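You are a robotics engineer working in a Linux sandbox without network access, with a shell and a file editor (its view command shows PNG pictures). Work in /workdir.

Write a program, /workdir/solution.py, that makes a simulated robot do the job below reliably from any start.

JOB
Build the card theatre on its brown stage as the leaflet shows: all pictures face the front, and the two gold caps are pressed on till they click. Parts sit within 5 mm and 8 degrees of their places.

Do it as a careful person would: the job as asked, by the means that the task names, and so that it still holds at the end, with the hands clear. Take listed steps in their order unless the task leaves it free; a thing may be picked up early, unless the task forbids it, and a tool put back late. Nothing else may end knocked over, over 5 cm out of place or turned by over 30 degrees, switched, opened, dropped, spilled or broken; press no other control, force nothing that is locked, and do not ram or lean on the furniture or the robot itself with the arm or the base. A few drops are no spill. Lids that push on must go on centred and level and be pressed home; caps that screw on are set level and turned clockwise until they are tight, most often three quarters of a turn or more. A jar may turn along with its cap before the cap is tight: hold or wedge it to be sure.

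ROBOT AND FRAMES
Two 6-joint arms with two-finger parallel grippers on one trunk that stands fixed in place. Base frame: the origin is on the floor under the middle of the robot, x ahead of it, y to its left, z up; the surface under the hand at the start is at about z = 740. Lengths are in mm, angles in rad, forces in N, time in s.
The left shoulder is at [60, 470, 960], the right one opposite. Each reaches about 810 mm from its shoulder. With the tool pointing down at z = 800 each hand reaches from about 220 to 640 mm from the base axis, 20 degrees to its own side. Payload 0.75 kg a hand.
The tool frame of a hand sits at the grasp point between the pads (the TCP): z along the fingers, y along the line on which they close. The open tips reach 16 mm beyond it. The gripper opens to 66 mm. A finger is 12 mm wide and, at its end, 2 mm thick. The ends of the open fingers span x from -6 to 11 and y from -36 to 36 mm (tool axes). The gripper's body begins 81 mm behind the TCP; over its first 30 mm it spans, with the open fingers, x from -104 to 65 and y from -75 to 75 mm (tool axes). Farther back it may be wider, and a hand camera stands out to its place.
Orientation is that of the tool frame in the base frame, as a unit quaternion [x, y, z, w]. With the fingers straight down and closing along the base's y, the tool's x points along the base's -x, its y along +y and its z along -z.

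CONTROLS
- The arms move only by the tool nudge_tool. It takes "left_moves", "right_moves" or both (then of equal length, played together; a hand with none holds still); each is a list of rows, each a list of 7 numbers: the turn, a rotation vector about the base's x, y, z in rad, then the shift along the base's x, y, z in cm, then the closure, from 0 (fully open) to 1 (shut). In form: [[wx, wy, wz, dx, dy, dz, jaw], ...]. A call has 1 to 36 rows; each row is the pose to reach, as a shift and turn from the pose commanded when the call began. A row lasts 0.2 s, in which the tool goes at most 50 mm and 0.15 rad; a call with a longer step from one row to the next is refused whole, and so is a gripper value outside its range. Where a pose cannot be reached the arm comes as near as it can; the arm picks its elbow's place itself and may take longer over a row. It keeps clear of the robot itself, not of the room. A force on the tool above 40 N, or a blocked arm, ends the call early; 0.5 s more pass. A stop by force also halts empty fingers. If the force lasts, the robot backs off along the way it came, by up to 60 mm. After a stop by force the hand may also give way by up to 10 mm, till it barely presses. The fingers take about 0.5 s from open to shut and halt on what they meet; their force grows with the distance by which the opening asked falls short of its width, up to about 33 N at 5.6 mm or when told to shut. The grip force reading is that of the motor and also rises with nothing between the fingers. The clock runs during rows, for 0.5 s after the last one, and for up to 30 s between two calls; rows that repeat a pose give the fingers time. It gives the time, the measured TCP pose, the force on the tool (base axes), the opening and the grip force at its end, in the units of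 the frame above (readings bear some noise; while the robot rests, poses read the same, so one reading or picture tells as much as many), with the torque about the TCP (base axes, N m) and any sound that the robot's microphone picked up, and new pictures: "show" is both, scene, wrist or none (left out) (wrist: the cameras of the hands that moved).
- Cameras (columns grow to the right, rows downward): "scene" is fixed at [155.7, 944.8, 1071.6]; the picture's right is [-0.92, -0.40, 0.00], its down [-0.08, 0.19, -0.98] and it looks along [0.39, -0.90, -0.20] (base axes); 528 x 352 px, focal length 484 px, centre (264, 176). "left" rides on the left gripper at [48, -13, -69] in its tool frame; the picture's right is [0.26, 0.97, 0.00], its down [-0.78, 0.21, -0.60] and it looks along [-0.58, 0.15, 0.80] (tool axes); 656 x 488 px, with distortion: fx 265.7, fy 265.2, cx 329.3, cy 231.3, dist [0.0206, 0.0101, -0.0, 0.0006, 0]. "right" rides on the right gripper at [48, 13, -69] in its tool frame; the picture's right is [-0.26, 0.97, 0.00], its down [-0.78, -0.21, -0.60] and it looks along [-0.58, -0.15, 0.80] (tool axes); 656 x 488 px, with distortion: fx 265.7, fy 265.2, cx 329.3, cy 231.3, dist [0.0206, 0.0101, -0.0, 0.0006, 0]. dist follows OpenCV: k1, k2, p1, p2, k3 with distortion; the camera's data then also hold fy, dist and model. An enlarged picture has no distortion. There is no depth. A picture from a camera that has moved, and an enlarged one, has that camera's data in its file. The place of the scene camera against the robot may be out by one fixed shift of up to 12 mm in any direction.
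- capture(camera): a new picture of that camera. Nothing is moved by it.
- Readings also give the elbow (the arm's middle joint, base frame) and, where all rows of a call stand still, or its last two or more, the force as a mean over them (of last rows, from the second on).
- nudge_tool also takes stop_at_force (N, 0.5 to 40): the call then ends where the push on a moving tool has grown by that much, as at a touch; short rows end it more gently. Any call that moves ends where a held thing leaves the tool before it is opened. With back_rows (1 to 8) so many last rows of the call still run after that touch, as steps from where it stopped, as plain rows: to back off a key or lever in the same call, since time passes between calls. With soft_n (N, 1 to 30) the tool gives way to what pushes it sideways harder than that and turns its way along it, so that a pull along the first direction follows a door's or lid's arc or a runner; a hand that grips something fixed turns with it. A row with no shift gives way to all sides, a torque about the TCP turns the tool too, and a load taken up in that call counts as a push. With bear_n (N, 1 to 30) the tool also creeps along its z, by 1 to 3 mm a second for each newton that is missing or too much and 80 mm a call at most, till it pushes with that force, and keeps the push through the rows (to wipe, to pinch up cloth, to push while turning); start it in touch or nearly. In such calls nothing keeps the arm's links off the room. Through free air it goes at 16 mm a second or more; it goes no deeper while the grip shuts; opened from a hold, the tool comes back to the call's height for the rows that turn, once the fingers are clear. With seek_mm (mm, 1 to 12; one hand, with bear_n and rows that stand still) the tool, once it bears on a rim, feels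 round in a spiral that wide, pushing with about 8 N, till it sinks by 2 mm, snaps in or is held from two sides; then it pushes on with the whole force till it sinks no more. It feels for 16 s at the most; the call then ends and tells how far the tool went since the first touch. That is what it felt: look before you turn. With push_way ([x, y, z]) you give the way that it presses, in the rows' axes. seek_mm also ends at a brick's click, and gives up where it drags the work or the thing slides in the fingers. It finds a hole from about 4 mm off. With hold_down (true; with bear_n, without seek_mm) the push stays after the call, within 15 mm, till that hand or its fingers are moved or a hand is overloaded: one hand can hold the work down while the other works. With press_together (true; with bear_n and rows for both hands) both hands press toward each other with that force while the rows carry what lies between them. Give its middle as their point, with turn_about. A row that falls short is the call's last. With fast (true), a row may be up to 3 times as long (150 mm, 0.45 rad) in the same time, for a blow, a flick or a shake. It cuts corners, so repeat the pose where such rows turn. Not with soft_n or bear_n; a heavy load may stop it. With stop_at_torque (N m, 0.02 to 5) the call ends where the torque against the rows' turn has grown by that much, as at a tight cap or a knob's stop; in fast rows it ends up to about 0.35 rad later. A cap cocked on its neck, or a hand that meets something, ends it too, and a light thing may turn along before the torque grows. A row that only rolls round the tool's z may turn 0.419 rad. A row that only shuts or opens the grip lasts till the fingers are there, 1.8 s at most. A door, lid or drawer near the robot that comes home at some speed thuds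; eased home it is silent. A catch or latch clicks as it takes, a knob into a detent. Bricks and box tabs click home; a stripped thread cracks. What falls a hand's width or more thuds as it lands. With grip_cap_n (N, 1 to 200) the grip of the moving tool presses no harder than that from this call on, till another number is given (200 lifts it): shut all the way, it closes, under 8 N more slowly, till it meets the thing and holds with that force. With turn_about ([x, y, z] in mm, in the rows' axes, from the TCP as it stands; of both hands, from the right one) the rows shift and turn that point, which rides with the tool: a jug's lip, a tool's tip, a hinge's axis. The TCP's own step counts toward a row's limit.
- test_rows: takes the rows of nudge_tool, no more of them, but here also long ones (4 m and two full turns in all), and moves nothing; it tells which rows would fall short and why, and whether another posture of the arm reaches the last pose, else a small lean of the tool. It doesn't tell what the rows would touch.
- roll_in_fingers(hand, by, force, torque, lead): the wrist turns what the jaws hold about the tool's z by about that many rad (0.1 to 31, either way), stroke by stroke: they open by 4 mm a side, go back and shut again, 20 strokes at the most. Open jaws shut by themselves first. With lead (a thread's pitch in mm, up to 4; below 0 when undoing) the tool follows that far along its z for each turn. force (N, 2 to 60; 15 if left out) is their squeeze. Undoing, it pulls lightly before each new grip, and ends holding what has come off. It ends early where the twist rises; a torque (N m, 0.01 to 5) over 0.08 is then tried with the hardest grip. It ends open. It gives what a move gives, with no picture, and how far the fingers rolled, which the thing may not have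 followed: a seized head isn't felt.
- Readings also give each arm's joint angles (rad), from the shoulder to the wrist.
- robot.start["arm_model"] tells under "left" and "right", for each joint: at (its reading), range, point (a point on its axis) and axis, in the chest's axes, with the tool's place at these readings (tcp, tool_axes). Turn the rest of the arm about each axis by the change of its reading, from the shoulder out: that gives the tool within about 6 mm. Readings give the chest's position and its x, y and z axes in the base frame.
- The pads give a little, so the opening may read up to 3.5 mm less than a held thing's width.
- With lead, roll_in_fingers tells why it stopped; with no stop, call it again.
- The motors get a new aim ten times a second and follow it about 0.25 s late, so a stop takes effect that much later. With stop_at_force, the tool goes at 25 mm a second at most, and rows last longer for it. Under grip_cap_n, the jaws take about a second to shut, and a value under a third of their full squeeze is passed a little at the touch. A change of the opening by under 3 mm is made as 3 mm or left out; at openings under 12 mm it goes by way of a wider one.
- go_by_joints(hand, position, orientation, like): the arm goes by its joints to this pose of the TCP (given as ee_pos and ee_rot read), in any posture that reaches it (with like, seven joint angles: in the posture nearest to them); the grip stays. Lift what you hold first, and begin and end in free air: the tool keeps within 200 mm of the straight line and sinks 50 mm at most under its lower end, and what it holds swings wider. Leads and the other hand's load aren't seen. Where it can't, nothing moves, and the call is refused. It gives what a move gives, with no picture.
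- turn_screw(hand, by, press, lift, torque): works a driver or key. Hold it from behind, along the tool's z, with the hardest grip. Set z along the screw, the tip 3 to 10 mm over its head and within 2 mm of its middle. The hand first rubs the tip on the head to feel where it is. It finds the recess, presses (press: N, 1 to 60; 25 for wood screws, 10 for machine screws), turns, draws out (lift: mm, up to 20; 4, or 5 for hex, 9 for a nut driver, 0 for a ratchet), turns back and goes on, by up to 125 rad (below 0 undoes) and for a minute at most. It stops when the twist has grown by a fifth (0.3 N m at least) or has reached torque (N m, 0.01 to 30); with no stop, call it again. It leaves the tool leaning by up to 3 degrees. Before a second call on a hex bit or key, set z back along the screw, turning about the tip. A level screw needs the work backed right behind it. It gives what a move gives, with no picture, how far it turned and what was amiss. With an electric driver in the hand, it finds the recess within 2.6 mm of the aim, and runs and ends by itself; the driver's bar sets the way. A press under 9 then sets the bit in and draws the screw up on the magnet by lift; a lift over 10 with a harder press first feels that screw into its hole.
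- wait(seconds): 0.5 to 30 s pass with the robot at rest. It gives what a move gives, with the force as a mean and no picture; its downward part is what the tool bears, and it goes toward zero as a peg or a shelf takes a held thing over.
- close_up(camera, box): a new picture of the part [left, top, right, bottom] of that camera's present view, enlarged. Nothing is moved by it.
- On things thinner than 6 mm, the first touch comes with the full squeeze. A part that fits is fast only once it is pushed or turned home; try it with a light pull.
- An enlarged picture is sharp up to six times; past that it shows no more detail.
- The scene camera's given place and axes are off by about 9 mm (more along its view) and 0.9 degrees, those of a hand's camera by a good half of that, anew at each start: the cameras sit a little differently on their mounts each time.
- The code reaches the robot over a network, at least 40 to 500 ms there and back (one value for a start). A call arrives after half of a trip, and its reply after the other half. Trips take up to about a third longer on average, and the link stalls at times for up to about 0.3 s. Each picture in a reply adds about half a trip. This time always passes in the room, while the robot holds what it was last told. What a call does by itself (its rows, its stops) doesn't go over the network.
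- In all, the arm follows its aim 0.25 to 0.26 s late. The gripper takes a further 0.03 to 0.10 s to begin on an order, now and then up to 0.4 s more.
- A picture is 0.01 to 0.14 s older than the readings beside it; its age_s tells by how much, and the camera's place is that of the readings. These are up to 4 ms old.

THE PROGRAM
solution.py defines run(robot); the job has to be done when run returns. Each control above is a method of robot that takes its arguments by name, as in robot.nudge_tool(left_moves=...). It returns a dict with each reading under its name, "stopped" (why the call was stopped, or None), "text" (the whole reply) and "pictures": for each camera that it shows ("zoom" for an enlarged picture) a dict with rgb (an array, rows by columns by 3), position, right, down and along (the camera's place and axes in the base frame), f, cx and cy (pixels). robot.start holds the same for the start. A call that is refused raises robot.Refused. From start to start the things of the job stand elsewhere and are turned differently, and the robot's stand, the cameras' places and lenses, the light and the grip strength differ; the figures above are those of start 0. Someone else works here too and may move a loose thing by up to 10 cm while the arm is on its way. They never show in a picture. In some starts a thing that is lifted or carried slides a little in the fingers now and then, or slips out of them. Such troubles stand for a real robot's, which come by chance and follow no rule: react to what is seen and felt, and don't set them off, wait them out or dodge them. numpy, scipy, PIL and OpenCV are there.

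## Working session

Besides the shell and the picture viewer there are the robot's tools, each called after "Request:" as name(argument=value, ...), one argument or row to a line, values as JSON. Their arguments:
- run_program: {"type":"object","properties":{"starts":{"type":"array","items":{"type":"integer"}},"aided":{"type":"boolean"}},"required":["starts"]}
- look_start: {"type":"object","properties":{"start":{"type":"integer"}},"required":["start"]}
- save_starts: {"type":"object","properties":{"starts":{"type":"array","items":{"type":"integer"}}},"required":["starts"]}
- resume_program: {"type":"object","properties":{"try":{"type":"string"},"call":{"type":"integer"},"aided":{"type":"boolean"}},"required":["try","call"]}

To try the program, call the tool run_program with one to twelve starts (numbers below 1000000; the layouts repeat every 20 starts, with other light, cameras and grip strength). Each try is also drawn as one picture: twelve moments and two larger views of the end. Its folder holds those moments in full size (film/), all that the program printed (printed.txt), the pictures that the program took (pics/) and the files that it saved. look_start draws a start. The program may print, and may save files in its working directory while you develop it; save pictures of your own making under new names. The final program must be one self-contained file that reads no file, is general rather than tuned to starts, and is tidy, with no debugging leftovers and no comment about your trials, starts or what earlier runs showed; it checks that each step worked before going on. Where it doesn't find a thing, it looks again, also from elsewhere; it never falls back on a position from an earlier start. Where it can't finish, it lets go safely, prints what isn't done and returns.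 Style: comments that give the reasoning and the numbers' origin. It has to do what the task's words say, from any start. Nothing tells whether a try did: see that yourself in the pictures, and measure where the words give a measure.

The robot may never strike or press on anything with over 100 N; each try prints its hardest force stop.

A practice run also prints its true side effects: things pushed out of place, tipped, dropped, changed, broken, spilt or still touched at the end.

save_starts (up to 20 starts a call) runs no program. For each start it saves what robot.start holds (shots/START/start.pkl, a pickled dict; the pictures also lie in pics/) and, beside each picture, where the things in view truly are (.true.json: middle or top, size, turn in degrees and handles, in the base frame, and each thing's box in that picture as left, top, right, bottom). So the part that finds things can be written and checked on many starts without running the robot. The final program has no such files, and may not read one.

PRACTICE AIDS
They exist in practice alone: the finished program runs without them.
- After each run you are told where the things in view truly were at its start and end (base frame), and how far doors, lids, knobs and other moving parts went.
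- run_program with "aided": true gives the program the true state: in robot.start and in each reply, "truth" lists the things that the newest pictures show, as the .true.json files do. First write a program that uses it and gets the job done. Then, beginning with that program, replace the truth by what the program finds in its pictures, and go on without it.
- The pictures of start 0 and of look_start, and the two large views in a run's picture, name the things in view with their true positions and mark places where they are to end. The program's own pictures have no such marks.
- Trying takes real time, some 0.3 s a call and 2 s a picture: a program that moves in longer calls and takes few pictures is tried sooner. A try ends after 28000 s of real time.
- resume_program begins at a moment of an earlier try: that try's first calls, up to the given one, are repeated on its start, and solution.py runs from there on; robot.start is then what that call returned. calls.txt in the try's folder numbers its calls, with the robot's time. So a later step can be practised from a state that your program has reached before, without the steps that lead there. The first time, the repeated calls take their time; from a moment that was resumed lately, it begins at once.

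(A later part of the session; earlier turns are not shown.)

```bash
cd /workdir && cat src/55_plan.py src/60_job.py
```

```text
# ----------------------------------------------------------------------------------------------
# Choosing hands and grips
# ----------------------------------------------------------------------------------------------

LEANS = np.arange(0, 41) * DEG
LEANING = np.array([pose(rotation=rot_y(-lean)) for lean in LEANS])
SKEWING = {sign: np.array([turn_about(PINCH, -sign * lean * EX) for lean in LEANS]) for sign in (-1, 1)}
PADS = np.array([finger_corner(1, 0, near, 0, back) for near in (0, 1) for back in range(0, 50, 2)]) * [1, 0, 1]


class Hold:
    """One way for a hand to hold a part. grip: the tool's pose in the part's frame.

    Fingers that pinch a card flat have their wrist in the card's plane, and the rear rows can lie beyond its
    reach. Then the fingers take the card a little askew, and bring it to its slot leaning toward the robot.
    The costs only rank the holds; 1 stands for a drawback like a lean of 10 degrees.
    """

    def __init__(self, scene, hand, part, grip, cost=0.0):
        self.scene, self.hand, self.part, self.grip = scene, hand, part, grip
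        self.pinch, self.cost = apply(grip, PINCH), cost + 0.4 * (1 + grip[2, 2]) + 0.7 * scene.whim()
        most = min(part.most_lean, part.UPRIGHT)
        self.askew, self.taking = 0.0, self.least_lean(part.pose @ LEANING @ grip, 15, most, most)[1]
        # Fingers that are askew twist the card, and that would jam a short one in its slot.
        if self.pinch[2] > 100 and hand.stretch(self.taking) > Hand.STRETCH - 2:
            self.askew, self.taking = self.least_lean(part.pose @ grip @ SKEWING[hand.sign], 15, 25 * DEG, 25 * DEG)
        leaning = part.above_goal(0) @ pose(part.seat) @ LEANING @ pose(-part.seat) @ grip
        self.lean, self.placing = self.least_lean(leaning, 8, min(part.free_lean, part.most_lean), part.most_lean)

    @property
    def opening(self):
        """Fingers that are askew need more room, over the 25 mm by which they may overlap the card."""
        return self.part.opening + round(25 * self.askew)

    @property
    def wedged(self):
        """Whether the card leans too much to go all the way into its slot."""
        return self.part.slotted and self.lean > self.part.UPRIGHT

    def least_lean(self, tools, rise, wanted, most):
        """The first of LEANS whose tool pose is in reach. To keep within the lean wanted, the arm stretches more."""
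        stretch = self.hand.stretch(np.array([pose(z * EZ) for z in (-8, rise, -4, rise / 2)])[:, None] @ tools)
        within = (stretch.max(0) <= Hand.STRETCH) | (stretch[2:].max(0) <= Hand.UTMOST) & (LEANS > wanted - 0.99 * DEG)
        first = (within | (LEANS > most - 0.99 * DEG)).argmax()
        return LEANS[first], tools[first]

    def tool_for(self, height):
        """Where the tool must be for the part, as it really lies in the fingers, to be that high above its place."""
        return self.part.above_goal(height, self.lean) @ inv(self.hand.grip)

    def strain(self, T):
        stretch = self.hand.stretch(T)
        if stretch > Hand.UTMOST:
            return np.inf
        return 0.5 * (max(stretch - 560, 0) / 35) ** 2 + 0.4 * max(stretch - Hand.STRETCH, 0)

    def crowding(self, T):
        """A cost for having little room at a pose."""
        body = self.hand.body(self.part.opening)
        bulk = body[body[:, 3] > 5]
        room = min(self.scene.clearance(self.hand.balls(T, body), self.part),
                   (self.part.distance(apply(self.grip, bulk[:, :3])) - bulk[:, 3]).min())
        return (max(12 - room, 0) / 9) ** 2 if room > 1.5 and self.hand.at_ease(T) else np.inf

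    def cost_to_take(self, roughly=False):
        if self.hand.load or self.hand.other.load:
            return 0 if self.hand.load else np.inf
        cost = self.strain(self.taking)
        if self.askew:
            # At the card's very edge such fingers slip off.
            cost += 20 * self.jamming() + (self.askew / (15 * DEG)) ** 2 + max(7 + self.part.outside(self.pinch), 0)
        return cost if roughly else cost + self.crowding(self.taking)

    def cost_to_place(self, roughly=False):
        part = self.part
        cost = (self.lean / (10 * DEG)) ** 2 + 0.5 * (self.lean > part.UPRIGHT) + self.strain(self.placing)
        cost += 4 * max(self.lean - part.free_lean, 0) / DEG
        return cost if roughly else cost + self.crowding(part.above_goal(-part.sinks(self.lean), self.lean) @ self.grip)

    def cost_of_both(self, roughly=False):
        return self.cost_to_take(roughly) + self.cost_to_place(roughly)

    def jamming(self):
        """How hard askew fingers press a card against its slot, as a share of their squeeze.

        Their lever is the length over which they overlap the card. The slot has to bear the push that keeps the card
        upright, and what that push leaves of the twist about the vertical.
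        """
        (_, y, z), (_, sine, cosine) = self.pinch, -self.grip[:3, 2]
        lever = np.ptp(np.r_[PADS[self.part.distance(apply(self.grip, PADS)) == 0, 2], PINCH[2]])
        return lever * max(cosine / z, abs(sine - cosine * y / z) / self.part.foot)

    def covering(self):
        body = self.hand.body(self.part.opening + 6)
        return np.c_[apply(self.grip, body[:, :3]), body[:, 3]]


def by_cost(holds, cost, most=np.inf):
    """Yields (cost, hold), the cheapest first. cost(hold, True) is quick to work out and never too high."""
    queue = [(hold.cost + cost(hold, True), True, i) for i, hold in enumerate(holds)]
    heapq.heapify(queue)
    while queue and queue[0][0] < most:
        least, rough, i = heapq.heappop(queue)
        if rough:
            heapq.heappush(queue, (holds[i].cost + cost(holds[i], False), False, i))
        else:
            yield least, holds[i]


def plan(scene, part):
    """The holds that bring a part to its place: one, or two if it is better passed to the other hand."""
    part.free_lean = scene.free_lean(part)
    holds = [[Hold(scene, hand, part, *grip) for grip in ([[inv(hand.grip)]] if hand.load else part.grips(hand.sign))]
             for hand in scene.hands]
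    # However poor the hold that a hand has got already, it is better than none.
    held = next(((30, some[0]) for some in holds if some[0].hand.load), (np.inf, None))
    best, hold = next(by_cost(holds[0] + holds[1], Hold.cost_of_both), held)
    way, passing = [hold], 3.0
    for givers, takers in (holds, holds[::-1]) if isinstance(part, Card) else ():
        # The two hands come from either side, which keeps their motors apart.
        givers, takers = ([h for h in some if h.grip[2, 2] > -0.95] for some in (givers, takers))
        givers = [(a, giver, giver.covering()) for a, giver in by_cost(givers, Hold.cost_to_take, best - passing)]
        for b, taker in by_cost(takers, Hold.cost_to_place) if givers else ():
            if passing + givers[0][0] + b >= best:
                break
            covered = taker.covering()
            for a, giver, balls in givers:
                if passing + a + b >= best:
                    break
                room = gap_between(balls, covered) if np.linalg.norm(giver.pinch - taker.pinch) > 8 else 0
                cost = passing + a + b + (max(12 - room, 0) / 6) ** 2
                if room > 5 and cost < best:
                    best, way = cost, [giver, taker]
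    if best == np.inf:
        raise Setback(f"no hand can bring the {part.name} to its place")
    return way

# ----------------------------------------------------------------------------------------------
# The job
# ----------------------------------------------------------------------------------------------

class Job(Scene):

    def persist(self, step, *arguments):
        """Do a step, and after a setback try it again in another way."""
        for attempts_left in range(4, -1, -1):
            try:
                step(*arguments)
                self.retrying = False
                return
            except (Setback, self.robot.Refused) as trouble:
                if not attempts_left:
                    raise
                print(f"Trying again: {trouble}")
                self.retrying = True
                self.recover()

    def build(self, part):
        if not any(hand.load for hand in self.hands):
            # A setback may have come after the part went in.
            if part.pose is not None and part.in_place(part.pose):
                return self.check(part, min(self.hands, key=lambda hand: hand.stretch(part.goal)))
            self.find(part)
        hand = self.fetch(part)
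        if isinstance(part, Cap):
            self.press_on(hand)
            self.check(part, hand)
        else:
            self.slide_in(self.carry(hand))
            self.check(part, hand.other)

    # ---- taking

    def find(self, part):
        if isinstance(part, Cap):
            self.find_cap(part)
        elif part.pose is None:
            self.find_cards()
        if part.pose is None:
            raise Setback(f"the {part.name} isn't to be seen")

    def fetch(self, part):
        """Get a part into the hand that is to put it in, and return that hand."""
        holds = plan(self, part)
        if not holds[0].hand.load:
            self.take(holds[0])
        if len(holds) > 1:
            self.pass_over(*holds)
        return holds[-1].hand

    def take(self, hold):
        hand, part = hold.hand, hold.part
        self.make_way(hand, hold.taking)
        hand.jaw = 0
        self.travel(hand, self.outlook(hold))
        self.look(hand)
        views = [self.picture(hand, apply(part.pose, part.points))]
        fit = self.fit_standing(part, part.pose, views) if isinstance(part, Card) else self.fit_cap(part.pose, views)
        if fit.share < 0.5:
            part.pose = None
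            raise Setback(f"the {part.name} is no longer where it was")
        part.pose, shift = fit.pose, apply(fit.pose, hold.pinch) - apply(hold.taking, PINCH)
        if np.linalg.norm(shift) > 18:
            raise Setback(f"the {part.name} stands farther aside than it seemed")
        hand.open_to(hold.opening)
        self.reach_down(hand, shifted(hold.taking, shift))
        self.grasp(hand, part)
        if isinstance(part, Card):
            self.draw_out(hold)
        # A card may have turned in the fingers, with its far end still in the slot.
        self.rise(hand, np.clip(0.6 * np.abs(part.points[:, 1] - hold.pinch[1]).max(), 25, 45) + 60 * hold.askew)

    @staticmethod
    def draw_out(hold):
        """Pull a card out of the rack. It jams unless it is kept upright, and askew fingers press it toward the robot.

        Until it is free, such fingers can't shut, and it lies against the end of the front one.
        """
        hand, card, start = hold.hand, hold.part, hold.hand.tool

        def back():
            upright = card.pose[0, 3] + max(hand.gap - card.thickness, 0) / 2
            return upright - apply(hand.tool, PINCH)[0] if hold.askew else 0

        hand.move([shifted(start, (back() + 8 * hold.askew, 0, up)) for up in np.linspace(0, SLOT_DEPTH, 5)])
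        for _ in range(12):
            if hand.tool[2, 3] > start[2, 3] + SLOT_DEPTH - 4 and hand.gap < card.thickness + 0.3:
                hand.grip = card.between_fingers(hand.grip)
                return
            hand.move([shifted(hand.tool, (back(), 0, 4))] * 2, insist=0.9)
        hand.relax()
        hand.load = None
        raise Setback(f"the {card.name} sticks in the rack")

    def outlook(self, hold):
        """A pose close to the grip from which the hand sees the part; a card shows its picture only to the front."""
        hand, part = hold.hand, hold.part
        if isinstance(part, Cap):
            return self.clear_above(hand, shifted(hold.taking, 30 * EZ), 14)
        for skew in (30, 20, 10, 0):
            for up in (0, 15, 30):
                T = part.pose @ hold.grip @ SKEWING[hand.sign][skew] @ pose(-(40 + 30 * self.whim()) * EZ)
                T = hand.drawn_in(shifted(T, (2 * skew - 65, 0, up)))
                room = min(self.room(hand, T, hand.other.balls()), self.clearance(hand.balls(T, hand.body(20))))
                if room > 14 and hand.joints_for(T)[4] > 0.4:
                    return T
        return self.viewpoint(hand, part, part.pose, [hand.other.balls()])

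    def reach_down(self, hand, T):
        above = self.clear_above(hand, shifted(T, 12 * EZ), 9)
        self.travel(hand, above)
        hand.settle_at(above, 2)
        hand.go_straight(shifted(T, 2 * EZ), 5)
        hand.settle_at(T, 1)

    def grasp(self, hand, part):
        hand.open_to(0)
        brink = isinstance(part, Card) and part.outside(apply(inv(part.pose) @ hand.tool, PINCH)) > -2
        if hand.gap < 0.4 * part.thickness or brink:
            raise Setback(f"the {hand.side} hand missed the {part.name}")
        hand.load, hand.grip, hand.doubt = part, inv(hand.tool) @ part.pose, 0.15

    def rise(self, hand, mm):
        hand.go_straight(hand.drawn_in(shifted(hand.tool, mm * EZ)))

    def withdraw(self, hand):
        hand.go_straight(self.clear_above(hand, hand.tool, 9))

    def pass_over(self, giving, taking):
        """Pass a card from hand to hand, upright and in front of the chest."""
        part, giver, taker = giving.part, giving.hand, taking.hand
        T = inv(self.calibration.kit_pose()) @ pose((400, 0, MAT_HEIGHT + 130))
        self.stand_aside(taker)
        self.travel(giver, self.clear_above(giver, T @ inv(giver.grip), 30))
        self.watch(taker, part, giver.tool @ giver.grip, [giver.tool])
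        self.review(giving)
        taker.jaw = 1 - (part.opening + 6) / OPENING
        back = pose(-(25 + np.ptp(part.points[:, 2]) / 10 - part.outside(taking.pinch)) * EZ)
        self.travel(taker, giver.tool @ giver.grip @ taking.grip @ back)
        taker.settle_at(giver.tool @ giver.grip @ taking.grip @ back, 2)
        taker.go_straight(giver.tool @ giver.grip @ taking.grip, 5)
        taker.settle_at(giver.tool @ giver.grip @ taking.grip, 1)
        part.pose = giver.tool @ giver.grip
        self.grasp(taker, part)
        giver.open_to(part.opening + 6)
        giver.load = None
        giver.go_straight(giver.tool @ pose(-50 * EZ))
        self.stand_aside(giver)

    # ---- putting in

    def watch(self, viewer, part, T, tools):
        """Send the free hand to where it sees a part at the pose T, clear of the other one at these poses."""
        hand, before = viewer.other, viewer.other.tool
        self.travel(viewer, self.viewpoint(viewer, part, T, [hand.balls(tool) for tool in tools]))
        if hand.load and np.linalg.norm(step_between(before, hand.tool)[:3]) > 20:
            self.travel(hand, before)
        viewer.open_to(OPENING)
        view = self.look(viewer)
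        self.track_stage(view)
        return view

    def sways(self, view):
        """How far toward the back the tops of the two walls stand."""
        walls = [part for part in self.parts if isinstance(part, Wall)]
        for wall in walls:
            fit = self.fit_standing(wall, wall.goal, [view])
            if fit.share > 0.5:
                wall.pose = fit.pose
        return [apply(wall.pose, (WALL_HEIGHT - NOTCH_DEPTH) * EZ)[0] - wall.goal[0, 3] for wall in walls]

    def note_sway(self, part, view):
        backdrop, arch = self.sways(view)
        part.sway = backdrop if isinstance(part, Rail) else (backdrop + arch) / 2

    def measure(self, hand, closely=False):
        """See how the part lies in the fingers, and return its pose. closely: also from the hand's own camera."""
        part = hand.load
        hand.rest_a_moment()
        points = apply(hand.tool @ hand.grip, part.points)
        views = [self.picture(hand.other, np.r_[points, points - 10 * EZ])] + ([self.picture(hand)] if closely else [])
        for view in views:
            self.locate(view.hand, view)
        fit = self.fit_held(hand, views[:1])
        if fit.share < 0.5:
            raise Setback(f"the {part.name} isn't to be seen in the fingers")
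        hand.grip, hand.doubt = inv(hand.tool) @ fit.pose, 0.0
        return fit.pose

    def review(self, planned, closely=False):
        """Measure a hold in free air. The other hand has left 40 mm of room for the one that was planned."""
        hand = planned.hand
        self.measure(hand, closely)
        hold = Hold(self, hand, planned.part, inv(hand.grip))
        shift = np.linalg.norm(hand.to_wrist(hold.placing) - hand.to_wrist(planned.placing))
        if shift > 28 or hand.stretch(planned.placing) < hand.UTMOST + 2 < hand.stretch(hold.placing):
            raise Setback(f"the {planned.part.name} has shifted in the fingers")
        return hold

    def carry(self, hand):
        """Bring a hand's part to a few mm above its place, under the other hand's eye."""
        part = hand.load
        hold = Hold(self, hand, part, inv(hand.grip))
        self.make_way(hand, hold.placing)
        self.travel(hand, self.clear_above(hand, hold.tool_for(25), 10))
        view = self.watch(hand.other, part, part.above_goal(3, hold.lean), [hold.placing, hand.tool])
        if isinstance(part, RoofCard):
            self.note_sway(part, view)
        hold = self.review(hold)
        above = self.clear_above(hand, hold.tool_for(16), 8)
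        self.travel(hand, above)
        hand.settle_at(above, 2)
        hand.go_straight(hold.tool_for(7), 5)
        return self.review(hold, True)

    def lower(self, hold, depth):
        """Line the part up with its place and sink it in. Returns whether it went in, going by the readings.

        A slot's mouth is narrower than the arm can hit. So a part lands 2 mm short of it and is drawn across it
        under a light push (the arm gives 2 mm to a newton), first away from the shoulder, the way that the push
        alone would make it slide. A card that is wedged would lift the stage, so that is never drawn back.
        """
        hand, part = hold.hand, hold.part
        across = unit(hand.to_wrist(hand.tool) * [1, 1, 0]) if isinstance(part, Cap) else part.slotted * EX
        landing = -2 * across + part.slotted * hand.sign * 0.7 * EY

        def off():
            return part.off_mouth(hand.tool @ hand.grip)

        def at(shift, height):
            return shifted(hold.tool_for(height), shift)

        hand.steer(at(landing, 3), lambda: (np.abs(off() - landing - 3 * EZ) < (*part.play, 2)).all(), 10)
        hand.move([at(landing, height) for height in (2.5, -1, -3, -5.5)])
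        way = [landing * 2 / 3, landing / 3] + [out * across for out in (0, 0.7, 1.4, 2.1, 2.8)]
        way += [] if hold.wedged else way[-2::-1]
        if not hand.creep([at(shift, -5.5) for shift in way], lambda: off()[:, 2].max() < -min(0.55 * depth, 3)):
            return False
        if not hold.wedged:
            hand.steer(hold.tool_for(-depth), lambda: -0.7 < off()[:, 2].mean() + depth < min(0.3 * depth, 2), 3)
        return True

    def gather_walls(self, hand):
        """Where the walls lean differently, a rail takes only one of them, and tips in the fingers. Raised off the
        other one, which friction would drag along, it draws the first till they lean alike; there it is pushed home.
        """
        rail, start = hand.load, hand.tool
        ends = apply(start @ hand.grip, rail.ends) - rail.goal[:3, 3]
        hand.settle_at(shifted(start, 3 * EZ), 1.2)
        backdrop, arch = self.sways(self.look(hand.other))
        rail.sway = backdrop if ends[ends[:, 2].argmax(), 0] > 0 else arch
        shift = rail.sway - ends[:, 0].mean()
        hand.go_straight(shifted(start, (shift, 0, 3)), 2)
        hand.settle_at(shifted(start, (shift, 0, 3)), 1.2)
        hand.creep([shifted(start, (shift, 0, -down)) for down in (2, 5, 8, 11)],
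                   lambda: hand.tool[2, 3] < start[2, 3] - 3)

    def slide_in(self, hold):
        hand, part = hold.hand, hold.part
        # Close above its slot, a card's foot may merge with a stripe of its own colour, so the height is varied.
        for height in (7, 14, 7, 20, 10, 7):
            depth = part.sinks(hold.lean)
            enough = NOTCH_DEPTH + 2 if isinstance(part, Rail) else 1.4 if hold.wedged else depth / 2
            self.lower(hold, depth)
            off = part.off_mouth(self.measure(hand, True))
            if isinstance(part, Rail) and -enough < off[:, 2].max() < -part.bevel:
                self.gather_walls(hand)
                off = part.off_mouth(self.measure(hand, True))
            if off[:, 2].max() < -enough and np.abs(off[:, 0]).max() < 2 * part.play[0] + 1:
                break
            self.rise(hand, height - off[:, 2].min())
            if isinstance(part, RoofCard):
                self.note_sway(part, self.look(hand.other))
            hold = self.review(hold, True)
            hand.go_straight(hold.tool_for(6), 5)
        else:
            raise Setback(f"the {part.name} doesn't go in")
        hand.relax()
        # That may have let a wedged card's foot rise out of the slot's mouth.
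        hand.creep([shifted(hold.tool_for(-down), -0.7 * EX) for down in (2.5, 4, 5.5)],
                   lambda: part.off_mouth(hand.tool @ hand.grip)[:, 2].max() < -1.2)
        hand.load, part.pose = None, part.above_goal(-part.entry)
        if hold.wedged:
            self.let_upright(hold)
        else:
            hand.open_to(part.opening)
        self.withdraw(hand)

    def let_upright(self, hold):
        """Once it is free, a wedged card stands up and drops in, unless it leans more than the slot's bevel (25 degrees).

        Such a card is first pushed up by the front finger.
        """
        hand, card, start = hold.hand, hold.part, hold.hand.tool
        least = 5 + 0.12 * hold.pinch[2] + 10 * hold.lean
        if hold.lean < 24.5 * DEG:
            self.open_wide(hold, least)
            if hold.lean < 18 * DEG:
                return
            fit = self.fit_built(card, [self.look(hand.other, apply(start @ hand.grip, card.points))])
            if fit.share < 0.6 or step_between(fit.pose, card.goal)[4] < 20 * DEG:
                return
        x, _, z = apply(inv(card.above_goal(0)) @ start, PINCH - np.sign(start[0, 1]) * least / 2 * EY)
        to_go = -card.thickness / 2 - z * np.tan(14 * DEG) - x
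        hand.open_to(least)
        hand.move(line_to(start, hand.drawn_in(shifted(start, to_go * EX), hand.STRETCH), 4, 0.04))
        self.open_wide(hold, least + 8)

    def open_wide(self, hold, least):
        """Get the rear finger out of the way of a card that stands up, as far as the front one has room."""
        hand, card = hold.hand, hold.part
        wanted = 7 + 10 * hold.lean - 2.2 * apply(inv(card.goal) @ hand.tool, PINCH)[0]
        gap = round(least)
        while gap < min(wanted, OPENING) and self.clearance(hand.balls(body=hand.body(gap + 1)), card) > 1:
            gap += 1
        hand.open_to(gap)

    def press_on(self, hand):
        """Set a cap on its peg and press harder and harder until it clicks.

        A firm push beside the hole would turn it between the fingertips, so it first has to sink under a light one.
        """
        cap, taken_at = hand.load, hand.load.pose @ inv(hand.grip)
        hold = Hold(self, hand, cap, inv(hand.grip))
        self.make_way(hand, hold.placing)
        self.travel(hand, self.clear_above(hand, hold.tool_for(16), 8))
        for _ in range(6):
            hand.go_straight(hold.tool_for(5), 5)
            view = self.look(hand)
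            self.track_stage(view)
            fit = self.fit_cap(hand.tool @ cap.between_fingers(hand.grip), [view], (1, 1, 0.6))
            if fit.share > 0.5:
                hand.grip = inv(hand.tool) @ fit.pose
            if self.lower(hold, 4):
                start = hand.tool
                for force in (18, 24, 30):
                    hand.send([hand.aim] * 10, bear_n=force, push_way=[0, 0, -1])
                    clicked = "snap" in hand.heard() or "click" in hand.heard()
                    hand.set_aim()
                    if clicked:
                        hand.open_to(cap.opening)
                        hand.load, cap.pose = None, cap.goal
                        return self.rise(hand, 35)
                    if np.linalg.norm(step_between(start, hand.tool)[:2]) > 5:
                        break
                break
        # Back on the mat it stands level again.
        self.rise(hand, 25)
        self.reach_down(hand, shifted(taken_at, EZ))
        hand.open_to(cap.opening)
        hand.load = None
        raise Setback(f"the {cap.name} doesn't click")

    def check(self, part, viewer):
        """See that a part is in its place. If it doesn't seem so, look again from elsewhere."""
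        seen = None
        for again in range(3):
            if again:
                self.retrying = True
                self.stand_aside(viewer.other)
                self.watch(viewer, part, part.pose, [viewer.other.tool])
            views = [self.look(viewer, apply(part.pose, part.points))]
            fit = self.fit_built(part, views) if isinstance(part, Card) else self.fit_cap(part.goal, views, (0.5, 0.5, 3))
            if fit.share > 0.6 and fit.found > 15:
                seen = fit.pose
                if part.in_place(seen):
                    part.pose, part.built = seen, True
                    return
        part.pose = seen
        raise Setback(f"the {part.name} isn't in its place")

    def straighten_roof(self):
        """Leaning walls shift the roof by 6 mm. Within 2 mm of upright they stand by themselves."""
        arch = next(part for part in self.parts if part.name == "arch")
        holds = [Hold(self, hand, arch, *grip) for hand in self.hands for grip in arch.grips(hand.sign)]
        hold = next(by_cost([h for h in holds if h.pinch[2] > WALL_HEIGHT - 20], Hold.cost_to_take))[1]
        hand, viewer = hold.hand, hold.hand.other
        upright = shifted(hold.taking, apply(arch.goal, hold.pinch) - apply(hold.taking, PINCH))
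        self.make_way(hand, upright)
        hand.jaw = 1 - 24 / OPENING
        self.travel(hand, self.clear_above(hand, shifted(upright, 30 * EZ), 14))
        view = self.watch(viewer, arch, arch.goal, [upright, hand.tool])
        for allowed in (1.5, 1.8, 2.1, 2.5, 3):
            if abs(self.sways(view)[1]) < allowed:
                return
            self.reach_down(hand, upright)
            hand.open_to(3.5)
            for _ in range(4):
                sway = self.sways(self.look(viewer))[1]
                if abs(sway) < 0.9:
                    break
                hand.settle_at(shifted(hand.tool, -sway * EX), 0.6)
            hand.open_to(24)
            hand.go_straight(self.clear_above(hand, shifted(upright, 30 * EZ), 14))
            view = self.look(viewer)
        raise Setback("the roof doesn't stay straight")

    def recover(self):
        """After a setback: take stock of what the hands hold, and get them into free air."""
        for hand in self.hands:
            hand.rest_a_moment()
            hand.set_aim()
            if hand.load and hand.gap < 0.4 * hand.load.thickness:
                hand.load.pose, hand.load = None, None
            if not hand.load:
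                hand.open_to(min(max(hand.gap, Card.opening), OPENING), grip_cap_n=200)
            with contextlib.suppress(Setback):
                self.withdraw(hand)

    def lay_down(self, hand):
        """Set a part that can't be built in on the free mat before the stage, a card leaning so that it lies down."""
        leans = (30, 15, 5, -15) if isinstance(hand.load, Card) else (0,)
        T = max((pose((-105, 0, 2), rot_y(-lean * DEG)) @ inv(hand.grip) for lean in leans), key=hand.at_ease)
        self.make_way(hand, T)
        self.reach_down(hand, T)
        hand.open_to(Cap.opening)
        hand.load = None
        self.withdraw(hand)

    def finish(self):
        """Leave nothing in the hands, and take them away from the work."""
        for hand in self.hands:
            try:
                if hand.load:
                    self.persist(self.lay_down, hand)
                self.persist(self.stand_aside, hand)
            except (Setback, self.robot.Refused) as trouble:
                print(f"The {hand.side} hand isn't clear of the work: {trouble}.")


def run(robot):
    job = Job(robot)
    try:
        job.find_kit()
        job.persist(job.find_cards)
        for part in job.parts:
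            job.persist(job.build, part)
        job.persist(job.straighten_roof)
        print("The theatre is built.")
    except (Setback, robot.Refused) as trouble:
        # Later steps would cover the missing part, so the work ends here.
        missing = [part.name for part in job.parts if not part.built]
        print(f"Stopped, because {trouble}. Not done: {', '.join(missing) or 'straightening the roof'}.")
        with contextlib.suppress(robot.Refused):
            job.recover()
    job.finish()
```

```bash
cd /workdir && cat src/40_arm.py src/45_hand.py
```

```text
# ----------------------------------------------------------------------------------------------
# One arm, in the terms of its own readings
# ----------------------------------------------------------------------------------------------

class Setback(Exception):
    """A step didn't work out."""


class Arm:
    """Moves an arm so that its reading, not just its command, gets where it should.

    A joint sags under the arm's weight, and follows its command only once that is ahead by more than its
    friction allows. Both are added to the commands.
    """
    # Fitted to commands and readings in free air: rad per mm of the weight's lever, and rad to either side.
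    SAG = np.array([0, 41, 36, 95, 65, 0]) * 1e-6
    PLAY = np.array([5.2, 14.3, 9.2, 3.6, 2.6, 6.0]) * 1e-3
    # The straight arm's wrist is 605.8 mm from the shoulder; a row beyond that would end its call.
    LONGEST = 604.5

    def __init__(self, robot, side):
        self.robot, self.side = robot, side
        self.sign = 1 if side == "left" else -1
        self.signs = np.array([-self.sign, 1, 1, -self.sign, 1, -self.sign])
        model = robot.start["arm_model"][side]
        self.shoulder = np.round(robot.start["chest position"]) + model["point"][1]
        self.jaw, self.aim, self.other = 0.0, None, None
        self.note(robot.start)

    def call(self, control, **arguments):
        """An arm at rest creeps, so both arms take in every reply."""
        reply = control(**arguments)
        self.note(reply)
        self.other.note(reply)

    def note(self, reply):
        """Take in a reading. The angles come in steps of 1.5 mrad, so they are refined with the tool's pose."""
        self.reply, self.gap = reply, reply[self.side + "_finger_gap"]
        q = np.array(reply[self.side + "_joint angles"])[[0, 1, 3, 4, 5, 6]] * self.signs
        read = pose(reply[self.side + "_ee_pos"], Rotation.from_quat(reply[self.side + "_ee_rot"]).as_matrix())
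        T, noise = forward(self.shoulder, q), np.array([0.1] * 3 + [0.001] * 3)
        J = np.array([step_between(T, forward(self.shoulder, q + 1e-5 * e)) / noise / 1e-5 for e in np.eye(6)])
        self.q = q + np.linalg.solve(J @ J.T + np.eye(6) / 0.0006 ** 2, J @ (step_between(T, read) / noise))
        self.pose = forward(self.shoulder, self.q)

    def heard(self):
        return " ".join(line for line in self.reply["text"].splitlines() if line.startswith("heard"))

    def sag(self, q):
        def height(angles):
            return apply(forward(self.shoulder, angles), -100 * EZ)[2]

        return self.SAG * (np.array([height(q + 1e-4 * e) for e in np.eye(6)]) - height(q)) / 1e-4

    def within_reach(self, T):
        wrist = T[:3, 3] - WRIST_TO_TCP * T[:3, 2] - self.shoulder
        return shifted(T, -unit(wrist) * max(np.linalg.norm(wrist) - self.LONGEST, 0))

    def set_aim(self):
        """Rows count from the commanded pose, which no reading tells; a move by the joints sets it."""
        self.aim = self.within_reach(forward(self.shoulder, self.q + self.sag(self.q)))
        self.call(self.robot.go_by_joints, hand=self.side, position=self.aim[:3, 3].tolist(),
                  orientation=Rotation.from_matrix(self.aim[:3, :3]).as_quat().tolist(),
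                  like=list(self.reply[self.side + "_joint angles"]))

    def relax(self):
        """Push down with no more than friction can hold, so that the hand stays put when the fingers open."""
        self.send(line_to(self.aim, shifted(forward(self.shoulder, self.q + self.sag(self.q)), -5 * EZ), 48, 0.145))

    def send(self, aims, **options):
        """Command these poses, one row each. Returns whether they all ran."""
        for first in range(0, len(aims), 36):
            some = [self.within_reach(T) for T in aims[first:first + 36]]
            steps = [step_between(self.aim, T) for T in some]
            rows = [np.r_[s[3:], s[:3] / 10, self.jaw].tolist() for s in steps]
            self.call(self.robot.nudge_tool, **{self.side + "_moves": rows}, **options)
            self.aim = some[-1]
            if self.reply["stopped"] or "bear_n" in options:
                self.aim = self.pose
                return False
            if "out of reach" in self.reply["text"]:
                self.set_aim()
                return False
        return True

    def follow(self, poses, insist=0.0, **options):
        """Make the reading pass through these poses, one row each.

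        insist: the share of the joints' present lag beyond their play that is taken to last.
        """
        aims, q = [self.aim], self.q
        lag = inverse(self.shoulder, self.aim) - q - self.sag(q)
        ahead = np.clip(lag, -self.PLAY, self.PLAY)
        extra = insist * (lag - ahead)
        for T in poses:
            turn = inverse(self.shoulder, T) - q
            share = np.clip(np.abs(turn) / 0.0007 - 0.3, 0, 1)
            q, ahead = q + turn, ahead + share * (np.sign(turn) * self.PLAY - ahead)
            # A nearly straight arm overshoots unless a row changes the elbow's bend by less than a quarter.
            mm = np.clip(40 * (q[2] - STRAIGHT_ELBOW) ** 2, 6, 48)
            aims += line_to(aims[-1], forward(self.shoulder, q + self.sag(q) + ahead + extra), mm, 0.145)
        return self.send(aims[1:], **options)


def line_to(A, B, mm, rad):
    """Poses from A (left out) straight to B, at most so far apart."""
    step = step_between(A, B)
    n = int(max(np.linalg.norm(step[:3]) / mm, np.linalg.norm(step[3:]) / rad)) + 1
    return [moved(A, step * k / n) for k in range(1, n + 1)]

# ----------------------------------------------------------------------------------------------
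# The hands, in the kit's frame
# ----------------------------------------------------------------------------------------------

class Calibration:
    """A Kalman filter, fed by every picture, for what ties the readings to the kit's frame.

    The state: a step of the kit's pose, then for each arm the errors of its six joint readings and a step of
    its tool. The wrist's readings are out by some degrees, the other joints' by about half a degree.
    """
    ARM = [0.009] * 3 + [0.035] * 3 + [1.0] * 3 + [0.006] * 3
    # What such a model leaves unexplained from one posture to the next.
    REST = np.array([0.5] * 3 + [0.002] * 3)

    def __init__(self):
        self.kit, self.state = pose((500, 0, MAT_HEIGHT)), np.zeros(30)
        self.covariance = np.diag(np.array([30, 30, 6, 0.003, 0.003, 0.08] + 2 * self.ARM) ** 2)

    def kit_pose(self):
        return moved(self.kit, self.state[:6])


class Hand(Arm):
    """An arm with its fingers and camera.

    load: the part that it holds; grip: that part's pose in the tool frame; doubt: by how many rad the part may
    have turned in the fingers since it was last seen.
    """
    # Distances between shoulder and wrist: for moving about, for steering finely, and for need. Beyond that, the
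    # friction in the nearly straight arm reads as a force that stops it.
    EASY, STRETCH, UTMOST = 590.0, 595.0, 600.0
    # The shoulder's range ends a little above the level; below, the reach is less by this much for each mm.
    LOW = 0.25

    def __init__(self, robot, side, calibration):
        super().__init__(robot, side)
        self.calibration, self.own = calibration, slice(6, 18) if side == "left" else slice(18, 30)
        picture = robot.start["pictures"][side]
        u, _, v = np.linalg.svd(np.array([picture["right"], picture["down"], picture["along"]]).T)
        self.mount = inv(self.pose) @ pose(picture["position"], u @ v)
        self.rest, self.rest_at = np.zeros(6), np.zeros(3)
        self.load, self.grip, self.doubt = None, None, 0.0

    def true_pose(self, state):
        own = state[self.own]
        return (inv(moved(self.calibration.kit, state[:6])) @ forward(self.shoulder, self.q + own[:6])
                @ moved(np.eye(4), own[6:]))

    def rest_near(self, T):
        """What the last picture showed beyond the model; it holds only near where it was taken."""
        return self.rest * np.exp(-(np.linalg.norm(T[:3, 3] - self.rest_at) / 80) ** 2)

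    @property
    def tool(self):
        T = self.true_pose(self.calibration.state)
        return moved(T, self.rest_near(T))

    def in_base(self, T):
        return self.calibration.kit_pose() @ T @ inv(moved(np.eye(4), self.calibration.state[self.own][6:]))

    def joints_for(self, T):
        return inverse(self.shoulder, self.in_base(moved(T, -self.rest_near(T)))) - self.calibration.state[self.own][:6]

    def to_wrist(self, T):
        """From the shoulder to the wrist, for one tool pose or many."""
        wrist = inv(moved(np.eye(4), self.calibration.state[self.own][6:])) @ (0, 0, -WRIST_TO_TCP, 1)
        return (T @ wrist)[..., :3] - apply(inv(self.calibration.kit_pose()), self.shoulder)

    def stretch(self, T):
        """The wrist's distance from the shoulder. A low one counts as farther."""
        wrist = self.to_wrist(T)
        return np.linalg.norm(wrist, axis=-1) + self.LOW * np.maximum(20 - wrist[..., 2], 0)

    def drawn_in(self, T, reach=EASY):
        """T brought within reach: by a turn about its lower end, short of a straight wrist, and the rest by a shift."""
        pivot = apply(T @ self.grip, self.load.seat) if self.load else apply(T, PINCH)
        for _ in range(20):
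            if self.stretch(T) <= self.EASY or self.joints_for(T)[4] < 0.3:
                break
            axis = -EY if self.load else unit(np.cross(T[:3, 2], unit(self.to_wrist(T)) - self.LOW * EZ))
            T = turn_about(pivot, DEG * axis) @ T
        return shifted(T, -unit(self.to_wrist(T) * [1, 1, 0]) * max(self.stretch(T) - reach, 0))

    def at_ease(self, T):
        """Whether a pose is well inside the joints' ranges and away from the straight wrist."""
        q = self.joints_for(T)
        return (self.stretch(T) < self.UTMOST + 2 and np.linalg.norm(self.to_wrist(T)[:2]) > 150 and q[1] < 1.19
                and abs(q[3]) < 2.4 and 0.2 < q[4] < 2.12 and abs(q[5]) < 2.9)

    def move(self, poses, **options):
        if not self.follow([forward(self.shoulder, self.joints_for(T)) for T in poses], **options):
            raise Setback(f"the {self.side} arm was stopped")

    def go_straight(self, T, mm=6):
        self.move(line_to(self.tool, T, mm, mm / 150))

    def steer(self, T, near_enough, tries=8):
        """Aim at a nearby pose again and again; friction leaves each try about a millimetre off."""
        for _ in range(tries):
            if near_enough():
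                return True
            self.move([T, T], insist=0.5)
        return near_enough()

    def creep(self, poses, there):
        """Go on from pose to pose until there() holds. Unlike steering, this never turns back."""
        for T in poses:
            if there():
                return True
            self.move([T, T])
        return there()

    def settle_at(self, T, mm):
        """Make up for friction at the end of a move. What is left of over 9 mm isn't due to friction."""
        def off():
            return np.linalg.norm(apply(self.tool, PINCH) - apply(T, PINCH))

        if off() > 9:
            raise Setback(f"something is in the {self.side} hand's way")
        self.steer(T, lambda: off() < mm, 4)

    def open_to(self, gap, **options):
        self.jaw = 1 - gap / OPENING
        self.send([self.aim], **options)

    def rest_a_moment(self):
        self.call(self.robot.wait, seconds=0.5)

    @functools.lru_cache(64)
    def body(self, gap):
        """Balls (x, y, z, radius) that cover the hand, in the tool's frame."""
        fingers = [(*np.mean([finger_corner(s, gap, n, outside, back) for n in near], 0), 0.05 * back)
                   for s in (-1, 1) for back in (0, 4, 8, 14, 21, 30, 40, 50) for outside in (0, 1)
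                   for near in ([0], [1], [0, 1])]
        knuckles = [(x, s * (gap / 2 + 13), z, 14) for s in (-1, 1) for x in (-11, 11) for z in (-44, -60)]
        rail = [(x, y, -86, 19) for x in (-6, 6) for y in range(-60, 61, 15)]
        camera = [(50, -13 * self.sign, -78, 17), (30, -13 * self.sign, -82, 10)]
        housing = [(x, y, z, 27) for x, z in ((-85, -112), (-62, -124)) for y in (-5, 5)]
        wrist = [(-6, 0, z, 35) for z in range(-200, -119, 20)]
        return np.array(fingers + knuckles + rail + camera + housing + wrist)

    def laden_body(self):
        body = np.concatenate([self.body(gap) for gap in {round(self.gap), round(OPENING * (1 - self.jaw))}])
        if not self.load:
            return body
        points = apply(self.grip, self.load.points)
        return np.r_[body, np.c_[points, 1 + self.doubt * np.linalg.norm(points - PINCH, axis=1)]]

    def balls(self, T=None, body=None):
        """The hand and forearm in the kit's frame."""
        T, body = self.tool if T is None else T, self.body(round(self.gap)) if body is None else body
        elbow, wrist, _ = arm_points(self.shoulder, inverse(self.shoulder, self.in_base(T)))
        forearm = apply(inv(self.calibration.kit_pose()), np.linspace(wrist, elbow, 9))
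        return np.r_[np.c_[apply(T, body[:, :3]), body[:, 3]], np.c_[forearm, np.full(9, 38)]]


def gap_between(a, b):
    return (cdist(a[:, :3], b[:, :3]) - a[:, 3:] - b[:, 3]).min()


def behind_balls(eye, points, balls):
    way, far = unit(points - eye), np.linalg.norm(points - eye, axis=1)
    centres = balls[:, :3] - eye
    along = way @ centres.T
    near_ray = (centres ** 2).sum(1) - along ** 2 < (balls[:, 3] + np.clip(3 + 2 * balls[:, 3], 0, 6)) ** 2
    return (near_ray & (along > 0) & (along < far[:, None] + 3)).any(1)
```

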